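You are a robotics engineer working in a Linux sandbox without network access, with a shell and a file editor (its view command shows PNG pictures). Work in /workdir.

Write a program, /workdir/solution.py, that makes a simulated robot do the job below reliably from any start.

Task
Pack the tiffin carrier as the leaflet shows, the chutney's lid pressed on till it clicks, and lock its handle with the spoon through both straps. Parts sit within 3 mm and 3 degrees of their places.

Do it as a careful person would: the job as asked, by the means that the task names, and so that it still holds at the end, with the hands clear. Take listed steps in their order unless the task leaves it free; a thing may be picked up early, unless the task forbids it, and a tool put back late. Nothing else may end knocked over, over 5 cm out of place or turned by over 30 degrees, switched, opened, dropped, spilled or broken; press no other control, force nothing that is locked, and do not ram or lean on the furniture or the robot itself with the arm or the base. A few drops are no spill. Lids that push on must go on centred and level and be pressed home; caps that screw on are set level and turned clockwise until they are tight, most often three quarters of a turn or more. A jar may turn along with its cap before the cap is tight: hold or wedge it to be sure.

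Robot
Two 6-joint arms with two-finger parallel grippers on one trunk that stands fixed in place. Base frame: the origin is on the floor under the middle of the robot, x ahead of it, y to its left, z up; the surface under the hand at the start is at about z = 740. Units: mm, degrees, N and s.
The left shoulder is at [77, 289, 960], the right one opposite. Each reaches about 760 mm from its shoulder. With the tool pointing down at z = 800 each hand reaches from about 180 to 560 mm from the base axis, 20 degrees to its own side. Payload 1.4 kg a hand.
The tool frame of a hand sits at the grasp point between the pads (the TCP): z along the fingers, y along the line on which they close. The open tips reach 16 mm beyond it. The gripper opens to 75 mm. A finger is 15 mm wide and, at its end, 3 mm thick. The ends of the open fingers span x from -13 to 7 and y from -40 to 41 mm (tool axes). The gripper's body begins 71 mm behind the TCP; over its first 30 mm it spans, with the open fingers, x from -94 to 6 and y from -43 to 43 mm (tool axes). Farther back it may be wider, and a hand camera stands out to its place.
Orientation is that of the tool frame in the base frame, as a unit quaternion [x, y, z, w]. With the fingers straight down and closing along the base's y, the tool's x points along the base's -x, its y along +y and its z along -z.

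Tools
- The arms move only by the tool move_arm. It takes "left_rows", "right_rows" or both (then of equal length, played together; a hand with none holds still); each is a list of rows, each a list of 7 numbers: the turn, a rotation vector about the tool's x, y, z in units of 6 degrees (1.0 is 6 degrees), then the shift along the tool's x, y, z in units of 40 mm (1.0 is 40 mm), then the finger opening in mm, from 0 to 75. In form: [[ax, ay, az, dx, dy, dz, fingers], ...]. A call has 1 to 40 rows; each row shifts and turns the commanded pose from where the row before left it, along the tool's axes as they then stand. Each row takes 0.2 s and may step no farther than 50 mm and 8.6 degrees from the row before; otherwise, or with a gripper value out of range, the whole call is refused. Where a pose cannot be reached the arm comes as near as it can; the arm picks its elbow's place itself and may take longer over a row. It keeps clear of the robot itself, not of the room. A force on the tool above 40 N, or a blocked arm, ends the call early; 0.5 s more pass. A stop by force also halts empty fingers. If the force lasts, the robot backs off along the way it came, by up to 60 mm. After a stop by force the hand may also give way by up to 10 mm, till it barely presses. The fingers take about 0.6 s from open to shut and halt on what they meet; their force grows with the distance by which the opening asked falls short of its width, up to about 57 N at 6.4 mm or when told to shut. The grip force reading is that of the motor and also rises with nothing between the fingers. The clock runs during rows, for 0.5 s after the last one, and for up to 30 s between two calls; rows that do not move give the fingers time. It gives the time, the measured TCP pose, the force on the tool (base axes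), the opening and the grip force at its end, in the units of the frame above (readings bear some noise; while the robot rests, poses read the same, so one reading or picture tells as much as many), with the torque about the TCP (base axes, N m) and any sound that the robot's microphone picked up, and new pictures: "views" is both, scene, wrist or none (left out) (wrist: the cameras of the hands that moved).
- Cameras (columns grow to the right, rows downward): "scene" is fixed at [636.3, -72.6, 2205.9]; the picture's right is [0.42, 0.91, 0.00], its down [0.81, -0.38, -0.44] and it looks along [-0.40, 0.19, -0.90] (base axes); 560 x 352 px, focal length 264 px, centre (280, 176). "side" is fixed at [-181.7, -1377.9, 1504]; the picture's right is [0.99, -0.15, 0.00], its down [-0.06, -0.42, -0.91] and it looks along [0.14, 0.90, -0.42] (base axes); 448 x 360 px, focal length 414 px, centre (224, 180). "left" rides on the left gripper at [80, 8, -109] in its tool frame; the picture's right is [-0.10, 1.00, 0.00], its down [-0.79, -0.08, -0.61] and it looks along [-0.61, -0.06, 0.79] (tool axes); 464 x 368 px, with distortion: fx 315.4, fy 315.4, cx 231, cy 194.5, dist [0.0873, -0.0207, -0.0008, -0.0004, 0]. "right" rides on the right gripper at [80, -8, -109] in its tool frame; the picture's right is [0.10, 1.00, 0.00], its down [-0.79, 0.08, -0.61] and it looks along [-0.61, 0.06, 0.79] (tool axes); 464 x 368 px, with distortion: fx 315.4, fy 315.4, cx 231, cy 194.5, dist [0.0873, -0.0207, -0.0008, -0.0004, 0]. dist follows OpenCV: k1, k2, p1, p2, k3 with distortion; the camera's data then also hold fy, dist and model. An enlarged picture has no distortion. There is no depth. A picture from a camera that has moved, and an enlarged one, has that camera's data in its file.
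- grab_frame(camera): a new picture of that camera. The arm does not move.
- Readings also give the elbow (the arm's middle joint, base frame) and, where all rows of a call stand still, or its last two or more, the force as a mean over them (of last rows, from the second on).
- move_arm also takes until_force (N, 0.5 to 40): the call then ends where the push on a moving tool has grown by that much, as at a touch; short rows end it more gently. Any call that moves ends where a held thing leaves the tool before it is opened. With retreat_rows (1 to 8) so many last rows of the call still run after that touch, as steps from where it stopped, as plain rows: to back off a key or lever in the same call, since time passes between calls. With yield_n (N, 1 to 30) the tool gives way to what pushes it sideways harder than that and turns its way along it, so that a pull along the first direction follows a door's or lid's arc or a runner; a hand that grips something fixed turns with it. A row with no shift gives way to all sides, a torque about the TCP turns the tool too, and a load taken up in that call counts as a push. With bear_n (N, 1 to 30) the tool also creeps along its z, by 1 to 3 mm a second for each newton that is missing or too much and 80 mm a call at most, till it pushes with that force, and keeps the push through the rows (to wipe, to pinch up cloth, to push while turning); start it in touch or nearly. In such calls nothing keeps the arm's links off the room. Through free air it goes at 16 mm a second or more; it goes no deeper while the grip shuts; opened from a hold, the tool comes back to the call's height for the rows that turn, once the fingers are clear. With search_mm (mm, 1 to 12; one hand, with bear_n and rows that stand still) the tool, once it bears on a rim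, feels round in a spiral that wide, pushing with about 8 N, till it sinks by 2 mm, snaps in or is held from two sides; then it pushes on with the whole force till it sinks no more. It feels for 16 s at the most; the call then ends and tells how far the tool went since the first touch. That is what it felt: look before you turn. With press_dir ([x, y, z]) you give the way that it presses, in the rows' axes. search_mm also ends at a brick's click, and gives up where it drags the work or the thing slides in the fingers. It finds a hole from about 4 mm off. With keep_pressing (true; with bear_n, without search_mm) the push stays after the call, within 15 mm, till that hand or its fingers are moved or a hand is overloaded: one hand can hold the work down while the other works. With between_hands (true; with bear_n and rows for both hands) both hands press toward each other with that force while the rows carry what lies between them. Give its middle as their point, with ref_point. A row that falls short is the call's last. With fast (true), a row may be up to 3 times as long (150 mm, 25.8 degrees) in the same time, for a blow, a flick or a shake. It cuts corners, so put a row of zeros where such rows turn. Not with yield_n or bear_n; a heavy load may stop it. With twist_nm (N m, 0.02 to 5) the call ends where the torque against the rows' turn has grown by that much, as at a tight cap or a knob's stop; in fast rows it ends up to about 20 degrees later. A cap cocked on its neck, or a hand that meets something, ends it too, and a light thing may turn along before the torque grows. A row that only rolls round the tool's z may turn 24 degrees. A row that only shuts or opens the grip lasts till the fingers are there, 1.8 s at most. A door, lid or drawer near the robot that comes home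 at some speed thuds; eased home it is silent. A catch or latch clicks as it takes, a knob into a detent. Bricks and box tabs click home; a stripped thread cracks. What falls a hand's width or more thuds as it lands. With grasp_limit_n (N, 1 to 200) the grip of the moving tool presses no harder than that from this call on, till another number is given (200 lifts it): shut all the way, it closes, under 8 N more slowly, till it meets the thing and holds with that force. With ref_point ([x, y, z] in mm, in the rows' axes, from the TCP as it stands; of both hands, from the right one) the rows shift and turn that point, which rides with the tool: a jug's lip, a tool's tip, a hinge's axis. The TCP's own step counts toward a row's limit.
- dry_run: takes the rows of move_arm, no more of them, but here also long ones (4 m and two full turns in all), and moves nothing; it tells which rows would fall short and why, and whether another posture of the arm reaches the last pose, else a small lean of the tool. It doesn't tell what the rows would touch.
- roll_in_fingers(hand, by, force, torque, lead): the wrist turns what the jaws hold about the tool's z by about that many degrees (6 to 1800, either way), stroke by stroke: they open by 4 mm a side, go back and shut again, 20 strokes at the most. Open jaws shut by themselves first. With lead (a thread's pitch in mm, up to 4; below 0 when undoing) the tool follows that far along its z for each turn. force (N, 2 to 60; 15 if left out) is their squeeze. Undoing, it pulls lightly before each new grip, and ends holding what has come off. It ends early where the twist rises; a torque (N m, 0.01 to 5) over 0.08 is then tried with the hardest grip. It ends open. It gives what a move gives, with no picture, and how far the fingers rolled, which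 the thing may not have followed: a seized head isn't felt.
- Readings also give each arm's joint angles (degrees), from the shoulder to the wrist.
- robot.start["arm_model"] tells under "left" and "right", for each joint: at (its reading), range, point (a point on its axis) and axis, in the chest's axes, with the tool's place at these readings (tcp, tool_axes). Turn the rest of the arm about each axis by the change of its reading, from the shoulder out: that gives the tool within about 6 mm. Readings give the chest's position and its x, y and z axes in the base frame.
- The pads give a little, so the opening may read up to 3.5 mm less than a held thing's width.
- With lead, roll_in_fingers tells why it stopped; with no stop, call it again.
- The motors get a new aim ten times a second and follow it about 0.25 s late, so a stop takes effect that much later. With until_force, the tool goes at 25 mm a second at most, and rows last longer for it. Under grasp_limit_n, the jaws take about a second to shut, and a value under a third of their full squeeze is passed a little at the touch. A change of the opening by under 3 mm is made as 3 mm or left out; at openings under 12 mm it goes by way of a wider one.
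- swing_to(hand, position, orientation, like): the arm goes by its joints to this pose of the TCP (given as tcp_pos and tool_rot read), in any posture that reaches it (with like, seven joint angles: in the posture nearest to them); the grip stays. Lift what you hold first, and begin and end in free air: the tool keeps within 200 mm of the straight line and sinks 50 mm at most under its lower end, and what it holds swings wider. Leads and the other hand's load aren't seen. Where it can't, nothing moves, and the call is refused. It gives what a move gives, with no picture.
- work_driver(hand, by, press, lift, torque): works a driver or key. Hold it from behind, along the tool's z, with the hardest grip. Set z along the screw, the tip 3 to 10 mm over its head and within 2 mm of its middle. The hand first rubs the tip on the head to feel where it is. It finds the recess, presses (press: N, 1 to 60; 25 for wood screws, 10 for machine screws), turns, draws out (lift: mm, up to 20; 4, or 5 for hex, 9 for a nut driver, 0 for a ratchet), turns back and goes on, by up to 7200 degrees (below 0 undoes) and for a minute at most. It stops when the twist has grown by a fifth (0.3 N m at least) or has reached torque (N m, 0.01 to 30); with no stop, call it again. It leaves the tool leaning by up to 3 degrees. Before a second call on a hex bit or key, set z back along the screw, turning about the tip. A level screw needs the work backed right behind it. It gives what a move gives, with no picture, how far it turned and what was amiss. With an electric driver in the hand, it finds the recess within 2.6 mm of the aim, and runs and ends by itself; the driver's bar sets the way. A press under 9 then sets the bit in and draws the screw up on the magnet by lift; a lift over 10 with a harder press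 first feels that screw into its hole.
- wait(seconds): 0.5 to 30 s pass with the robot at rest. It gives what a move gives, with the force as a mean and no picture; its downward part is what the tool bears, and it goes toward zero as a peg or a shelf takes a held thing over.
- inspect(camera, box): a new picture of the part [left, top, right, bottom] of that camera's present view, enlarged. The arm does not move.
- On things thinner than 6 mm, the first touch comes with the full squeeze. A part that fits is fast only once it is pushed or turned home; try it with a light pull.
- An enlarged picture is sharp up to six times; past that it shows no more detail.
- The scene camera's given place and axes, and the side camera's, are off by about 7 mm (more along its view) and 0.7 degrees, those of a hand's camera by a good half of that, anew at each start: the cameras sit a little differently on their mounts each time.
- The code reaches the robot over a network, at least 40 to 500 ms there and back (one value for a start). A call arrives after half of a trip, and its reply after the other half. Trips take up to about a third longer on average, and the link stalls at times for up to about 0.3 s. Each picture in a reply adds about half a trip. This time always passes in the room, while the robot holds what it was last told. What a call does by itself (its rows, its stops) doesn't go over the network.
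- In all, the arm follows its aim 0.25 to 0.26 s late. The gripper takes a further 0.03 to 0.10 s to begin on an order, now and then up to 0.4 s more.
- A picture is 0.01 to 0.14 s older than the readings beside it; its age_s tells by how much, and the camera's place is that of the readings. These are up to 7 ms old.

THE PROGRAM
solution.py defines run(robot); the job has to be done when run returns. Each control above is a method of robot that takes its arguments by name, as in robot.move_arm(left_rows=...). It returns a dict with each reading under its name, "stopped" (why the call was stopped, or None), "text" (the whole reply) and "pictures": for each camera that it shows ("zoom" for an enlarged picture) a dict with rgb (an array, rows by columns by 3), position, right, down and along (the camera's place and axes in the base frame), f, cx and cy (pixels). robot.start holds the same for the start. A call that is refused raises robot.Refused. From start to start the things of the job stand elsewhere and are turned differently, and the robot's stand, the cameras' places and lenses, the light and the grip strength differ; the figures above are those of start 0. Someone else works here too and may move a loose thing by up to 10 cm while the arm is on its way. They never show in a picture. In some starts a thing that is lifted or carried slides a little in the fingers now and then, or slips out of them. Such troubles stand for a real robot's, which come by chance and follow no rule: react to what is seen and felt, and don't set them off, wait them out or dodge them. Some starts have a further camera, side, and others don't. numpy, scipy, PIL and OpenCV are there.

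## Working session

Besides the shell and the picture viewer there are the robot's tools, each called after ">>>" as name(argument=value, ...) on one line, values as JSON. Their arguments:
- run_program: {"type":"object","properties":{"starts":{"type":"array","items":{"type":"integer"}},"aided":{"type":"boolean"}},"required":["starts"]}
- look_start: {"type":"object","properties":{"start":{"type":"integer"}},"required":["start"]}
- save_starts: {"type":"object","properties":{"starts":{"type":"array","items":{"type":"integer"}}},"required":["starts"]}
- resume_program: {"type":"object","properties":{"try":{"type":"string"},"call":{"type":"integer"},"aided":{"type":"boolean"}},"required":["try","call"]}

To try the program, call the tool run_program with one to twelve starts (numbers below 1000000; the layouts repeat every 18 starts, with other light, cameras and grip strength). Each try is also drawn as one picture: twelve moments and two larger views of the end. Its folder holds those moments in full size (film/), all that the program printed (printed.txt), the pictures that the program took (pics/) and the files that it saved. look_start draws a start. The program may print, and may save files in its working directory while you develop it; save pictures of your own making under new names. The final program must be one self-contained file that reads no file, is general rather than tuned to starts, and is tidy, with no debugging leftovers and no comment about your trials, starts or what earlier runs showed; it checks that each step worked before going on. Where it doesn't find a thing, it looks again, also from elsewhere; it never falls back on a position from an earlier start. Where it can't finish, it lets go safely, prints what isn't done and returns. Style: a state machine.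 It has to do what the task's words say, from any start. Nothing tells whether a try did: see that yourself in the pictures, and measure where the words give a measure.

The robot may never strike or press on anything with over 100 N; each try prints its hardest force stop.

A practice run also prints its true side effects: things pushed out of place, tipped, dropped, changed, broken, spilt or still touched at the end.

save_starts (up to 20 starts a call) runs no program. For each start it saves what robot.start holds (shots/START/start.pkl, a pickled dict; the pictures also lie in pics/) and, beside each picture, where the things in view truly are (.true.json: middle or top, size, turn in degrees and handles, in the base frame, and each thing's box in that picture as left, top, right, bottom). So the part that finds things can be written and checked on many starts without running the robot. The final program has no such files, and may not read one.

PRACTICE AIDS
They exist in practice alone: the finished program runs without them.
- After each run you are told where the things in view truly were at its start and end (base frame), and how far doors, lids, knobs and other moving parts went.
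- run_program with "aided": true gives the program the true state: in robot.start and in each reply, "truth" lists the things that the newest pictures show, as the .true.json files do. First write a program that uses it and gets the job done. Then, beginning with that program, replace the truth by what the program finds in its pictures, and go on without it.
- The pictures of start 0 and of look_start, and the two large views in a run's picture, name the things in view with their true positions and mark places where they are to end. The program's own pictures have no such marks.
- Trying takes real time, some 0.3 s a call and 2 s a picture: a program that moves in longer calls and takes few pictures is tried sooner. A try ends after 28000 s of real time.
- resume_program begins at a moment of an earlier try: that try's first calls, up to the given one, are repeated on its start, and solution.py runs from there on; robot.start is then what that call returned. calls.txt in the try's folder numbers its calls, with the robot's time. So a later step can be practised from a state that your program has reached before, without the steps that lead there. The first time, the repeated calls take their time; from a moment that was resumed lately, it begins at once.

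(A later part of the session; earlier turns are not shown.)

View /workdir/dev/m1.png

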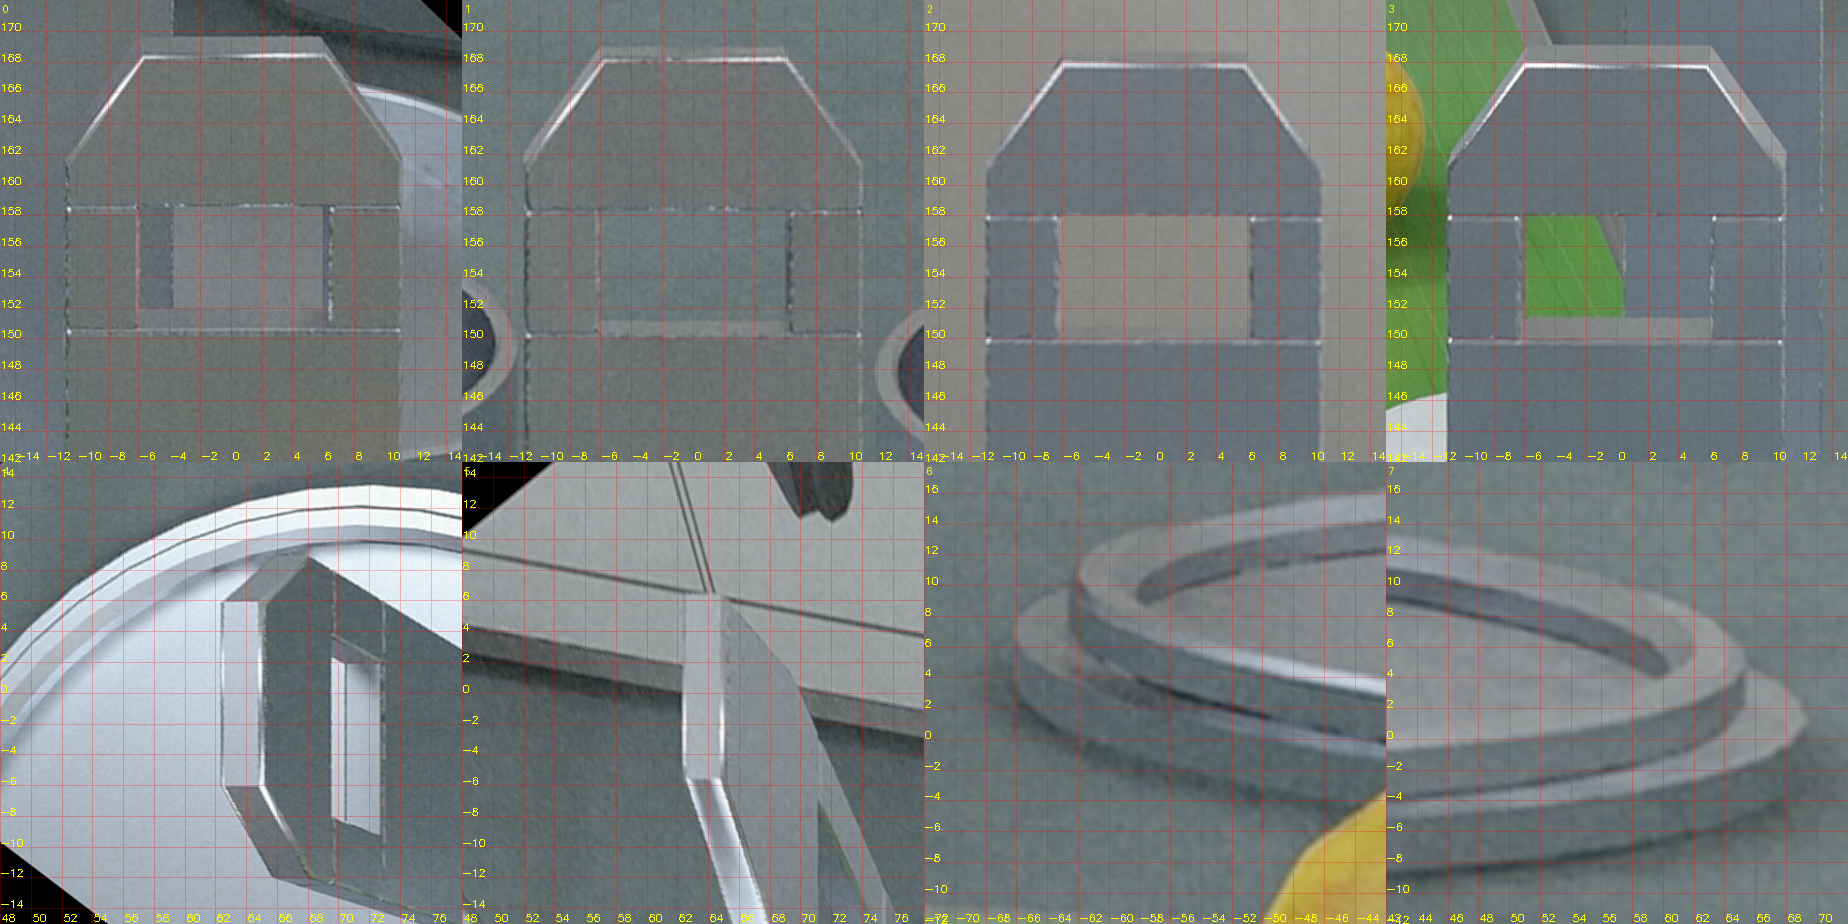

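```bash
cd /workdir && ls && wc -l src/*.py dev/*.py && cat src/a_geometry.py src/b_shapes.py src/bb_parts.py
```

```text
dev
pics
runs
shots
solution.py
src
start0
   110 src/a_geometry.py
   118 src/b_shapes.py
    37 src/bb_parts.py
   265 src/c_arm.py
    82 src/d_view.py
   106 src/e_fit.py
   137 src/f_calibrate.py
    19 dev/a1.py
     8 dev/a2.py
    64 dev/a3.py
    16 dev/a4.py
   107 dev/base0.py
     5 dev/build.py
    44 dev/dv.py
    15 dev/e1.py
    27 dev/e2.py
    19 dev/e3.py
    22 dev/e4.py
    26 dev/e5.py
     7 dev/lay.py
   855 dev/lib.py
    14 dev/mont.py
    14 dev/rect.py
    95 dev/sfm.py
    14 dev/stitch.py
    29 dev/t1.py
    54 dev/t2.py
    23 dev/t3.py
    45 dev/t4.py
    40 dev/t5.py
    32 dev/t6.py
    26 dev/t7.py
    23 dev/t8.py
    27 dev/util.py
     4 dev/wrap.py
  2529 total
"""Packs a tiffin carrier as its leaflet shows and locks the handle with the spoon."""
import itertools
from functools import cached_property

import cv2
import numpy as np
from scipy import ndimage
from scipy.spatial.transform import Rotation


class Setback(Exception):
    """A step did not work out and has to be taken up afresh."""


# ----------------------------------------------------------------------------------------------
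# Geometry (mm and degrees; poses are 4 x 4 matrices, and most functions also take stacks of them)
# ----------------------------------------------------------------------------------------------

EX, EY, EZ = np.eye(3)
FINGERS_DOWN = np.diag([-1.0, 1.0, -1.0])
TABLE_Z = 740.0


def length(v):
    return np.sqrt(np.einsum("...i,...i", v, v))


def unit(v):
    return v / np.maximum(length(v), 1e-12)[..., None]


def wrap(angle, period=360):
    return (angle + period / 2) % period - period / 2


def skew(v):
    m = np.zeros(v.shape + (3,))
    m[..., 0, 1], m[..., 0, 2], m[..., 1, 2] = -v[..., 2], v[..., 1], -v[..., 0]
    return m - np.swapaxes(m, -1, -2)


def turn(axis, angle):
    """Rotation matrix about a unit axis."""
    k, a = skew(np.asarray(axis, float)), np.radians(angle)[..., None, None]
    return np.eye(3) + np.sin(a) * k + (1 - np.cos(a)) * (k @ k)


def from_rotvec(v):
    v = np.asarray(v, float)
    return turn(unit(v), length(v))


def to_rotvec(rot):
    return Rotation.from_matrix(rot).as_rotvec(degrees=True)


def pose(rot=np.eye(3), at=(0, 0, 0)):
    at = np.asarray(at, float)
    m = np.zeros(np.broadcast_shapes(rot.shape[:-2], at.shape[:-1]) + (4, 4))
    m[..., :3, :3], m[..., :3, 3], m[..., 3, 3] = rot, at, 1
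    return m


def shift(x=0.0, y=0.0, z=0.0):
    return pose(at=(x, y, z))


def inverse(m):
    rot = np.swapaxes(m[..., :3, :3], -1, -2)
    return pose(rot, -(rot @ m[..., :3, 3:])[..., 0])


def transform(m, points):
    points = np.asarray(points, float)
    if points.ndim == 1:
        return m[..., :3, :3] @ points + m[..., :3, 3]
    return points @ np.swapaxes(m[..., :3, :3], -1, -2) + m[..., None, :3, 3]


def nudged(m, twist):
    """The pose shifted by twist[:3] and turned by twist[3:] about its own origin."""
    return pose(from_rotvec(twist[..., 3:]) @ m[:3, :3], m[:3, 3] + twist[..., :3])


def twist_between(a, b):
    rot = b[..., :3, :3] @ np.swapaxes(a[..., :3, :3], -1, -2)
    return np.concatenate([b[..., :3, 3] - a[..., :3, 3], to_rotvec(rot)], -1)


def heading_of(v):
    return np.degrees(np.arctan2(v[..., 1], v[..., 0]))


def tilt_of(m):
    return np.degrees(np.arccos(np.clip(m[..., 2, 2], -1, 1)))


def upright(at, yaw=0.0):
    return pose(turn(EZ, yaw), at)


def hand_rotation(heading, pitch=0.0, roll=0.0):
    """A hand whose camera faces the heading, its fingers leaning that way by the pitch."""
    return turn(EZ, heading) @ turn(EX, roll) @ turn(-EY, pitch) @ FINGERS_DOWN


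def grid(*axes):
    return np.stack(np.meshgrid(*axes, indexing="ij"), -1).reshape(-1, len(axes)).astype(float)


# ----------------------------------------------------------------------------------------------
# Shapes: solids for clearances and outlines for finding things. Origins are under their middles.
# ----------------------------------------------------------------------------------------------

def around(count):
    angles = np.linspace(0, 2 * np.pi, count, endpoint=False)
    return np.c_[np.cos(angles), np.sin(angles), np.zeros(count)]


def along(a, b, spacing):
    count = max(1, round(length(np.subtract(b, a)) / spacing))
    return np.linspace(a, b, 2 * count + 1)[1::2]


class Shape:
    """rings: (inner radius, outer radius, foot, top); boxes: (corner, corner); rods: (end, end,
    radius); balls: (middle, radii). Sharp edges are circles: (radius, height) and lines: corners."""

    def __init__(self, name, rings=(), boxes=(), rods=(), balls=(), circles=(), lines=(), spacing=4):
        self.name, self.rings = name, rings
        self.boxes = [np.sort(np.array(box, float), axis=0) for box in boxes]
        self.rods = [(np.array(a, float), np.array(b, float), radius) for a, b, radius in rods]
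        self.balls = [np.array(ball, float) for ball in balls]
        self.edges = []
        for radius, z in circles:
            spokes = around(int(32 + radius))
            self.edges.append((radius * spokes + z * EZ, np.cross(EZ, spokes)))
        for a, b in (pair for line in lines for pair in itertools.pairwise(np.array(line, float))):
            self.edges.append((along(a, b, spacing * np.clip(length(b - a) / 40, 0.4, 2)), unit(b - a)))
        skin = [outer * around(int(8 + outer)) + z * EZ for _, outer, foot, top in rings
                for z in np.linspace(foot, top, 2 + int((top - foot) / 12))]
        skin += [grid(*(np.linspace(a, b, 2 + int((b - a) / 9)) for a, b in box.T)) for box in self.boxes]
        skin += [along(a, b, 8) + radius * way for a, b, radius in self.rods for way in (EY, -EY, EZ)]
        globe = unit(grid(*[[-1, -0.4, 0.4, 1]] * 3))
        self.skin = np.vstack(skin + [middle + radii * np.r_[globe, [-EZ]] for middle, radii in self.balls])
        self.middle = (self.skin.min(0) + self.skin.max(0)) / 2
        self.size, self.top = length(self.skin - self.middle).max(), self.skin[:, 2].max()
        self.radius = length(self.skin[:, :2]).max()

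    def distance(self, points):
        """Signed distance of points from the solid."""
        def beyond(*excess):
            return np.sqrt(sum(np.maximum(e, 0) ** 2 for e in excess)) + np.minimum(np.max(excess, 0), 0)

        x, y, z = np.moveaxis(points, -1, 0)
        r, gaps = np.hypot(x, y), []
        for inner, outer, foot, top in self.rings:
            gaps.append(beyond(np.maximum((inner or -outer) - r, r - outer), np.maximum(foot - z, z - top)))
        for box in self.boxes:
            gaps.append(beyond(*(np.maximum(a - v, v - b) for v, (a, b) in zip((x, y, z), box.T))))
        for a, b, radius in self.rods:
            way = unit(b - a)
            s = (points - a) @ way
            gaps.append(beyond(length(points - a - s[..., None] * way) - radius, np.maximum(-s, s - length(b - a))))
        for middle, radii in self.balls:
            scaled = (points - middle) / radii + 1e-9
            level = length(scaled)
            gaps.append(level * (level - 1) / length(scaled / radii))
        return np.min(gaps, axis=0)

    def outline(self, eye):
        """Points on the edges and silhouettes as seen from the eye, with their tangents."""
        parts = list(self.edges)
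        for a, b, radius in self.rods:
            side = radius * unit(np.cross(b - a, eye - a))
            parts += [(along(a, b, 4) + way * side, unit(b - a)) for way in (1, -1)]
        for middle, radii in self.balls:
            toward = (eye - middle) / radii
            far, first = length(toward), unit(np.cross(toward, [1, 0.01, 0]))
            spokes = around(64)[:, :2] @ [first, np.cross(toward / far, first)]
            rim = toward / far**2 + np.sqrt(1 - far**-2) * spokes
            parts.append((middle + radii * rim, unit(radii * np.cross(toward, spokes))))
        return np.vstack([p for p, _ in parts]), np.vstack([t + 0 * p for p, t in parts])


def both_ends(items):
    """Corners or ends of items at +x, and their mirror images at -x."""
    return [[np.multiply(p, [way, 1, 1]) if np.ndim(p) else p for p in item] for way in (1, -1) for item in items]


class Thing:
    """A shape at a pose."""

    def __init__(self, shape, at):
        self.shape, self.pose = shape, at

    @property
    def middle(self):
        return transform(self.pose, self.shape.middle)

    def distance(self, points):
        return self.shape.distance((points - self.pose[:3, 3]) @ self.pose[:3, :3])


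def gap_to(things, points, most):
    """Distance of each point from the nearest of the things, up to a most."""
    gaps = np.full(points.shape[:-1], float(most))
    squares = np.einsum("...i,...i", points, points)
    for thing in things:
        middle = thing.middle
        near = squares - 2 * points @ middle + middle @ middle < (thing.shape.size + most) ** 2
        if near.any():
            gaps[near] = np.minimum(gaps[near], thing.distance(points[near]))
    return gaps


def in_sight(things, points, eye):
    """Which points the eye sees past the things."""
    ways, ends = unit(eye - points), length(eye - points)
    gone, clear = np.full(ends.shape, 0.6), np.ones(ends.shape, bool)
    for count in range(36):
        going = clear & (gone < ends)
        gaps = gap_to(things, (points + gone[..., None] * ways)[going], 40)
        clear[going] = gaps > -0.12
        gone[going] += np.maximum(gaps + 0.3, 0.6 + 0.03 * count)
    return clear


STRAP_X, STRAP_HALF = 63.5, 1.5


def strap_face(x):
    return [[(x, -11, 8), (x, -11, 150), (x, -11, 162), (x, -5, 168), (x, 5, 168), (x, 11, 162), (x, 11, 150), (x, 11, 8)],
            [(x, -6, 150), (x, -6, 158), (x, 6, 158), (x, 6, 150), (x, -6, 150)]]


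FRAME = Shape("frame", rings=[(0, 65, 0, 3), (58.5, 61, 0, 7)],
              boxes=both_ends([[(62, -11, 0), (65, 11, 150)], [(62, -11, 0), (65, -6, 162)], [(62, 6, 0), (65, 11, 162)],
                               [(62, -8, 158), (65, 8, 165)], [(62, -5, 158), (65, 5, 168)]]),
              circles=[(65, 3)], lines=both_ends(strap_face(62) + strap_face(65)))
TIN = Shape("tin", rings=[(0, 57, 0, 1.5), (58.5, 60, 4, 47)], circles=[(60, 47), (58.5, 47)])
LID = Shape("lid", rings=[(0, 57, 0, 1.5), (58.5, 60, 4, 17)], circles=[(60, 17), (58.5, 17)])
CUP = Shape("chutney cup", rings=[(0, 22, 0, 24), (21, 22, 0, 28)], circles=[(22, 28), (21, 28)])
CAP = Shape("chutney lid", rings=[(0, 24, 0, 11)], circles=[(24, 11), (24, 0)])
PADDU = Shape("paddu", balls=[[(0, 0, 13), (19.6, 19.6, 13)]])
IDLI = Shape("idli", balls=[[(0, 0, 10), (22.6, 22.6, 10)]])
LADDU = Shape("laddu", balls=[[(0, 0, 15), (16.7, 16.7, 16.5)]])
HANDLE = Shape("handle", boxes=[[(-74.5, -17, 0), (74.5, 17, 3)]], rods=[[(-40, 0, 38), (40, 0, 38), 9]],
               lines=both_ends([[(0, -17, 3), (74.5, -17, 3), (74.5, 17, 3), (0, 17, 3)],
                                [(60.2, -12.4, 3), (66.8, -12.4, 3), (66.8, 12.4, 3), (60.2, 12.4, 3), (60.2, -12.4, 3)]]))

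# Sections of a finger: z, x of its back and front, y of its pad and outside from the pad's end.
FINGER = np.array([[16, -6, 6.3, 0, 2], [0, -20, 6.5, 0, 5], [-9, -28, 6.8, 0, 6.5], [-20, -38, 7.2, 0.6, 11],
                   [-30, -47, 7.6, 1.2, 15.5], [-40, -59, 8, 1.8, 20], [-48, -76, 8.4, 2.4, 23.5],
                   [-53, -94, 8.6, 2.7, 26], [-70, -94, 9, 3, 26]])


def finger_corners(opening):
    """Corners by finger, section and corner."""
    z, back, front, pad, outside = FINGER.T
    corners = np.stack([np.c_[x, y + opening / 2, z] for x, y in
                        [(back, pad), (front, pad), (front, outside), (back, outside)]], 1)
    return np.array([corners, corners * [1, -1, 1]])
```

```bash
cd /workdir && cat src/c_arm.py src/d_view.py
```

```text
# ----------------------------------------------------------------------------------------------
# Arms
# ----------------------------------------------------------------------------------------------

JOINTS = [0, 1, 3, 4, 5, 6]                                  # the third reading is no real joint
FRICTION_LAG = np.array([0.3, 0.5, 0.4, 0.35, 0.33, 0.33])   # degrees that a joint trails its aim
GEAR_PLAY = np.array([0.16, 0.03, 0.015, 0.02, 0.05, 0.04])  # degrees that a link trails its motor
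DROOP = np.array([0, 0, 0, 0.09, 0.06, 0.01])                # degrees of play that weight takes up
FLEX = np.array([0, 0.04, 0.055, 0.25, 0.66, 0.48])          # degrees per N m behind the motor
MOST_BASE_ERROR = 8.0                                        # degrees that it amounts to in a joint
STIFFNESS = np.array([1.4, 1.4, 1.4, 0.175, 0.175, 0.175])   # N m per degree of the motors' springs
JOINT_JITTER = 0.13                                          # scatter of one small move, degrees
LINK_MASSES = (1.47, 0.98, 0.47, 0.4, 0.65)


class Chain:
    """Kinematics of one arm: base swivel, three parallel hinges, wrist swivel and roll."""

    def __init__(self, model, chest):
        self.zero = np.array(model["at"])[JOINTS]
        self.limits = np.array(model["range"])[JOINTS]
        self.points = np.array(model["point"])[JOINTS] + chest
        self.axes = unit(np.array(model["axis"])[JOINTS])
        rot = Rotation.from_matrix(np.transpose(model["tool_axes"])).as_matrix()
        self.tool = pose(rot, np.array(model["tcp"]) + chest)
        square = np.array([0.0, 0, 90, 90, 90, 0])
        self.tool, self.points, self.axes = self.frames(square)
        self.zero = square

    def frames(self, q):
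        """Tool pose, and a point and the axis of each joint."""
        m, points, axes = np.broadcast_to(np.eye(4), q.shape[:-1] + (4, 4)), [], []
        for i, (point, axis) in enumerate(zip(self.points, self.axes)):
            points.append(transform(m, point))
            axes.append(m[..., :3, :3] @ axis)
            rot = turn(axis, q[..., i] - self.zero[i])
            m = m @ pose(rot, point - rot @ point)
        return m @ self.tool, np.stack(points, -2), np.stack(axes, -2)

    def forward(self, q):
        return self.frames(q)[0]

    def jacobian(self, q, point):
        """Shift of a point on the hand, and the hand's turn, per degree of each joint."""
        _, points, axes = self.frames(q)
        return np.swapaxes(np.concatenate([np.radians(np.cross(axes, point - points)), axes], -1), -1, -2)

    def backward(self, tool):
        """Joint angles with the elbow up; nan where the arm is too short."""
        base, shoulder, elbow, hinge, swivel, roll = self.points
        centre = np.array([roll[0], roll[1], swivel[2]])
        wrist = transform(tool, transform(inverse(self.tool), centre))
        azimuth = heading_of(wrist - base)
        rot = turn(EZ, -azimuth) @ tool[..., :3, :3] @ self.tool[:3, :3].T
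        lean = np.arctan2(rot[..., 0, 2], rot[..., 2, 2])
        side = -np.degrees(np.arcsin(np.clip(rot[..., 1, 2], -1, 1)))
        spin = np.degrees(np.arctan2(rot[..., 1, 0], rot[..., 1, 1]))
        drop = hinge[2] - centre[2]
        out = length((wrist - base)[..., :2]) + drop * np.sin(lean) - (shoulder[0] - base[0])
        up = wrist[..., 2] + drop * np.cos(lean) - shoulder[2]
        upper, fore, span = length(elbow - shoulder), length(hinge - elbow), np.hypot(out, up)
        with np.errstate(invalid="ignore"):
            lift = np.arctan2(out, up) - np.arccos((upper**2 + span**2 - fore**2) / (2 * upper * span))
            bend = np.arccos((span**2 - upper**2 - fore**2) / (2 * upper * fore))
        bend = bend - np.arctan2(*(hinge - elbow)[[0, 2]])
        angles = [azimuth * np.sign(self.axes[0, 2]), np.degrees(lift), np.degrees(bend),
                  np.degrees(lean - lift - bend), side * np.sign(self.axes[4, 0]),
                  spin * np.sign(self.axes[5, 2])]
        return self.zero + np.stack(angles, -1)

    def margin(self, q):
        """Degrees left to the nearest joint limit or to a nearly straight elbow."""
        room = np.minimum(q - self.limits[:, 0], self.limits[:, 1] - q).min(-1)
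        return np.nan_to_num(np.minimum(room, (q[..., 2] - 32) / 2), nan=-99)

    def weight_torques(self, q):
        tool, points, axes = self.frames(q)
        middles = (points[..., 1:3, :] + points[..., 2:4, :]) / 2
        hand = transform(tool, [-35, 0, -100])
        centres = [middles[..., 0, :], middles[..., 1, :], points[..., 4, :], points[..., 5, :], hand]
        torques = np.zeros(q.shape)
        for link, (mass, centre) in enumerate(zip(LINK_MASSES, centres), 2):
            lever = np.cross(axes, centre[..., None, :] - points)[..., 2] / 1000
            torques[..., :link] -= 9.81 * mass * lever[..., :link]
        return torques


class Arm:
    """One arm. Its poses are true ones: the calibration is applied to the motors' readings."""

    def __init__(self, robot, side):
        self.robot, self.side = robot, side
        self.sign = 1 if side == "left" else -1
        model = robot.start["arm_model"][side]
        self.chain = Chain(model, np.round(robot.start["chest position"]))
        self.q = np.array(model["at"])[JOINTS]
        self.read_mount = inverse(self.chain.forward(self.q)) @ camera_pose(robot.start["pictures"][side])
        self.mount = self.read_mount.copy()
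        self.offsets, self.base_error, self.flex = np.zeros(6), np.zeros(6), FLEX.copy()
        self.play = np.zeros(6)
        self.aim, self.lag = self.q.copy(), FRICTION_LAG.copy()
        self.doubt = np.tile(np.diag([0.3, 0.08]) ** 2, (6, 1, 1))
        self.opening, self.sounds = 75.0, []
        self.held, self.grasp = None, None
        self.read(robot.start)

    # Readings

    def read(self, reply):
        """Takes in a reply; the rounded joint angles are sharpened with the tool's pose."""
        q = np.array(reply[self.side + "_joint angles"])[JOINTS]
        rot = Rotation.from_quat(reply[self.side + "_tool_rot"]).as_matrix()
        tool = pose(rot, reply[self.side + "_tcp_pos"])
        weights = np.array([0.3, 0.3, 0.3, 0.6, 0.6, 0.6])
        jac = self.chain.jacobian(q, tool[:3, 3]) * weights[:, None]
        miss = twist_between(self.chain.forward(q), tool) * weights
        q = q + np.linalg.solve(jac.T @ jac + np.eye(6), jac.T @ miss)
        self.play = np.clip(self.play - (q - self.q), -GEAR_PLAY, GEAR_PLAY)
        self.q = q
        self.width = reply[self.side + "_gripper_width"]
        self.force = np.array(reply[self.side + "_force"])
        self.reply = reply

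    def link_angles(self, q, play=0.0):
        """The true angles behind the motors' readings."""
        torques = self.chain.weight_torques(q)
        base = np.linalg.solve(self.chain.jacobian(q, self.chain.points[0]), self.base_error)
        base /= np.maximum(1, np.abs(base).max(-1, keepdims=True) / MOST_BASE_ERROR)
        return q + self.offsets + base + self.flex * torques + DROOP * np.tanh(torques / 0.02) + play

    def pose_at(self, q):
        return self.chain.forward(self.link_angles(q))

    @property
    def pose(self):
        return self.chain.forward(self.link_angles(self.q, self.play))

    def joints_for(self, tool, rounds=5):
        links = self.chain.backward(tool)
        q = links - self.offsets
        for _ in range(rounds):
            q = q + links - self.link_angles(q)
        return q

    # Motion

    def send(self, aims, **options):
        """Plays joint aims as rows of move_arm. False if the call ended early."""
        tools = self.chain.forward(np.vstack([self.aim, aims]))
        steps = inverse(tools[:-1]) @ tools[1:]
        rows = np.c_[to_rotvec(steps[:, :3, :3]) / 6, steps[:, :3, 3] / 40,
                     np.full(len(steps), self.opening)]
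        for first in range(0, len(rows), 40):
            chunk = {self.side + "_rows": rows[first:first + 40].tolist()}
            self.read(self.robot.move_arm(**chunk, **options))
            if self.reply["stopped"] or "out of reach" in self.reply["text"]:
                self.aim = self.q.copy()
                self.doubt[:, 0, 0] += 0.5**2
                return False
        self.aim = aims[-1].copy()
        return True

    def follow(self, path, **options):
        """Moves through joint angles, aiming ahead of each moving joint by its friction lag."""
        start = self.q
        moves = np.diff(np.vstack([start, path]), axis=0)
        ways = np.sign(moves) * (np.abs(moves).sum(0) > 0.03)
        aims = np.clip(path + ways * self.lag, *(self.chain.limits + [1, -1]).T)
        aims = in_rows(self.chain, np.vstack([self.aim, aims]))
        if not self.send(np.vstack([aims, aims[-1] + 0.003, aims[-1]]), **options):
            return False
        self.learn_friction(path[-1], ways[-1], self.q - start)
        trail = -GEAR_PLAY * ways[-1]
        self.play = np.where(np.abs(moves[-1]) > 2 * GEAR_PLAY, trail, self.play)
        return True

    def learn_friction(self, goal, ways, moved):
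        """Kalman update, joint by joint, of where the motor pulls to and how far it lags."""
        self.doubt[:, 0, 0] += 0.03**2 + min(0.3, 0.01 * np.abs(moved).max()) ** 2
        self.doubt[:, 1, 1] += 0.01**2
        for j in np.flatnonzero(ways):
            surprise = self.q[j] - (self.aim[j] - ways[j] * self.lag[j])
            if abs(moved[j]) < 0.04:
                surprise -= 0.08 * ways[j]
            h = np.array([1, -ways[j]])
            gain = self.doubt[j] @ h / (h @ self.doubt[j] @ h + JOINT_JITTER**2)
            self.doubt[j] -= np.outer(gain, h @ self.doubt[j])
            self.aim[j] += gain[0] * surprise
            self.lag[j] = np.clip(self.lag[j] + gain[1] * surprise, 0.15, 0.8)

    def correction(self, goal, point, turn_weight):
        """The joint step toward a goal that moves only those joints which are worth their jitter."""
        ref = pose(at=point)
        now = self.pose @ ref
        weights = np.r_[1, 1, 1, np.full(3, turn_weight)]
        miss = twist_between(now, goal @ ref) * weights
        links = self.link_angles(self.q)
        gearing = (self.link_angles(self.q + np.eye(6)) - links).T
        jac = self.chain.jacobian(links, now[:3, 3]) @ gearing * weights[:, None]
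        best, step = np.inf, np.zeros(6)
        for used in map(np.array, itertools.product([False, True], repeat=6)):
            if used.any():
                part = np.linalg.lstsq(jac[:, used], miss, rcond=None)[0]
                cost = np.sum((miss - jac[:, used] @ part) ** 2) + np.sum((JOINT_JITTER * jac[:, used]) ** 2)
                if cost < best:
                    best, step = cost, np.zeros(6)
                    step[used] = part
        return step + np.where(step != 0, self.play + GEAR_PLAY * np.sign(step), 0)

    def settle(self, goal, within=0.7, point=(0, 0, 0), turn_weight=1.5, tries=14):
        """Brings a point of the hand to its goal by small corrections; returns what is left."""
        ref = pose(at=point)
        for attempt in range(tries + 1):
            miss = twist_between(self.pose @ ref, goal @ ref)
            left = max(length(miss[:3]), 0.6 * turn_weight * length(miss[3:]))
            if left < within * (1 + 0.04 * attempt) or attempt == tries:
                return left
            self.follow((self.q + self.correction(goal, point, turn_weight))[None])

    def glide(self, goal, step=15.0, **options):
        """Moves the hand along a straight line."""
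        start = self.pose
        twist = twist_between(start, goal)
        count = int(max(length(twist[:3]) / step, length(twist[3:]) / 4)) + 1
        path = self.joints_for(nudged(start, np.linspace(0, 1, count + 1)[1:, None] * twist))
        if self.chain.margin(path).min() < -4:
            raise Setback("the %s arm cannot reach there" % self.side)
        travel = path[-1] - self.q - self.play
        still = np.abs(path - self.q - self.play).max(0) < 0.12
        return self.follow(np.where(still, self.q, path + GEAR_PLAY * np.sign(travel)), **options)

    def swing(self, *postures, step=5.0):
        """Moves along straight lines in joint space."""
        return self.follow(joint_path([self.q, *postures], step)[1:])

    def fingers(self, opening, force=200):
        self.opening = float(np.clip(opening, 0, 75))
        self.send(np.tile(self.aim, (2, 1)), grasp_limit_n=force)
        self.doubt[:, 0, 0] += 0.15**2

    # Camera

    def look(self, box=None):
        if box is None:
            reply = self.robot.grab_frame(camera=self.side)
        else:
            reply = self.robot.inspect(camera=self.side, box=[int(round(b)) for b in box])
        return View(self, next(iter(reply["pictures"].values())))


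def joint_path(postures, step):
    parts = [np.asarray(postures[0], float)[None]]
    for a, b in itertools.pairwise(np.asarray(postures, float)):
        parts.append(np.linspace(a, b, int(np.abs(b - a).max() / step) + 2)[1:])
    return np.vstack(parts)


def in_rows(chain, aims):
    """Subdivides joint aims so that no step is too long for a row. The first aim is left out."""
    tools = chain.forward(aims)
    steps = inverse(tools[:-1]) @ tools[1:]
    counts = np.maximum(length(steps[:, :3, 3]) / 42, length(to_rotvec(steps[:, :3, :3])) / 7.5)
    return np.vstack([np.linspace(a, b, int(n) + 2)[1:] for a, b, n in zip(aims, aims[1:], counts)])


# ----------------------------------------------------------------------------------------------
# Pictures
# ----------------------------------------------------------------------------------------------

def camera_pose(picture):
    axes = np.array([picture["right"], picture["down"], picture["along"]]).T
    return pose(Rotation.from_matrix(axes).as_matrix(), picture["position"])


class View:
    """A picture from a hand camera with the state of the arm that took it."""

    def __init__(self, arm, picture):
        self.arm, self.rgb = arm, np.ascontiguousarray(picture["rgb"], np.uint8)
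        self.focal = picture["f"]
        self.centre = np.array([picture["cx"], picture["cy"]]) - 0.5
        self.lens = np.array(picture.get("dist", np.zeros(5)), float)
        self.q = arm.chain.backward(camera_pose(picture) @ inverse(arm.read_mount))
        self.play, self.width = arm.play.copy(), arm.width
        self.place()

    def place(self, slack=0.0):
        self.hand = self.arm.chain.forward(self.arm.link_angles(self.q, self.play + slack))
        self.pose = self.hand @ self.arm.mount

    @cached_property
    def free(self):
        return past_hand(self, int(2 + self.focal / 130)).astype(np.float32)

    @cached_property
    def smooth(self):
        return cv2.GaussianBlur(self.rgb.astype(np.float32), (0, 0), 0.7)

    @cached_property
    def grain(self):
        """The edge strength that noise alone gives."""
        strips = cv2.blur(self.smooth, (1, 7))
        return max(0.8, np.percentile(length(strips[:, 2:] - strips[:, :-2]), 35))

    def project(self, points, camera=None):
        """Pixels of points; far outside the picture for those behind or beside the camera."""
        local = transform(inverse(self.pose if camera is None else camera), points)
        flat = np.clip(local[..., :2] / np.maximum(local[..., 2:], 1e-3), -1.25, 1.25)
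        x, y = flat[..., 0], flat[..., 1]
        k1, k2, p1, p2, _ = self.lens
        r2 = x * x + y * y
        grow = 1 + k1 * r2 + k2 * r2 * r2 + 2 * p1 * y + 2 * p2 * x
        return self.focal * np.stack([x * grow + p2 * r2, y * grow + p1 * r2], -1) + self.centre

    def flatten(self, pixels):
        """Undistorted picture coordinates, as seen at unit depth."""
        flat = (np.reshape(pixels, (-1, 1, 2)) - self.centre) / self.focal
        return cv2.undistortPoints(flat, np.eye(3), self.lens)[:, 0]

    def rays(self, pixels):
        flat = self.flatten(pixels)
        return unit(np.c_[flat, np.ones(len(flat))]) @ self.pose[:3, :3].T

    def on_level(self, pixels, z):
        rays, eye = self.rays(pixels), self.pose[:3, 3]
        return eye + rays * ((z - eye[2]) / np.minimum(rays[:, 2:], -1e-3))

    def shows(self, pixels, border=2):
        size = np.array(self.rgb.shape[1::-1])
        return np.all((pixels >= border) & (pixels <= size - 1 - border), axis=-1)


def sample(image, pixels):
    """Bilinear samples of an image at an array of pixels."""
    flat = pixels.reshape(-1, 2).astype(np.float32)
    padded = np.resize(flat, (len(flat) // 1024 + 1, 1024, 2))
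    values = cv2.remap(image, padded, None, cv2.INTER_LINEAR, borderMode=cv2.BORDER_REPLICATE)
    return values.reshape((-1,) + image.shape[2:])[:len(flat)].reshape(pixels.shape[:-1] + image.shape[2:])


def nearest_point(eyes, rays):
    """The point nearest to some rays, and how well they fix it."""
    across = np.eye(3) - rays[:, :, None] * rays[:, None, :]
    total = across.sum(0) + 1e-9 * np.eye(3)
    return np.linalg.solve(total, np.einsum("nij,nj->i", across, eyes)), np.linalg.eigvalsh(total)[0]
```

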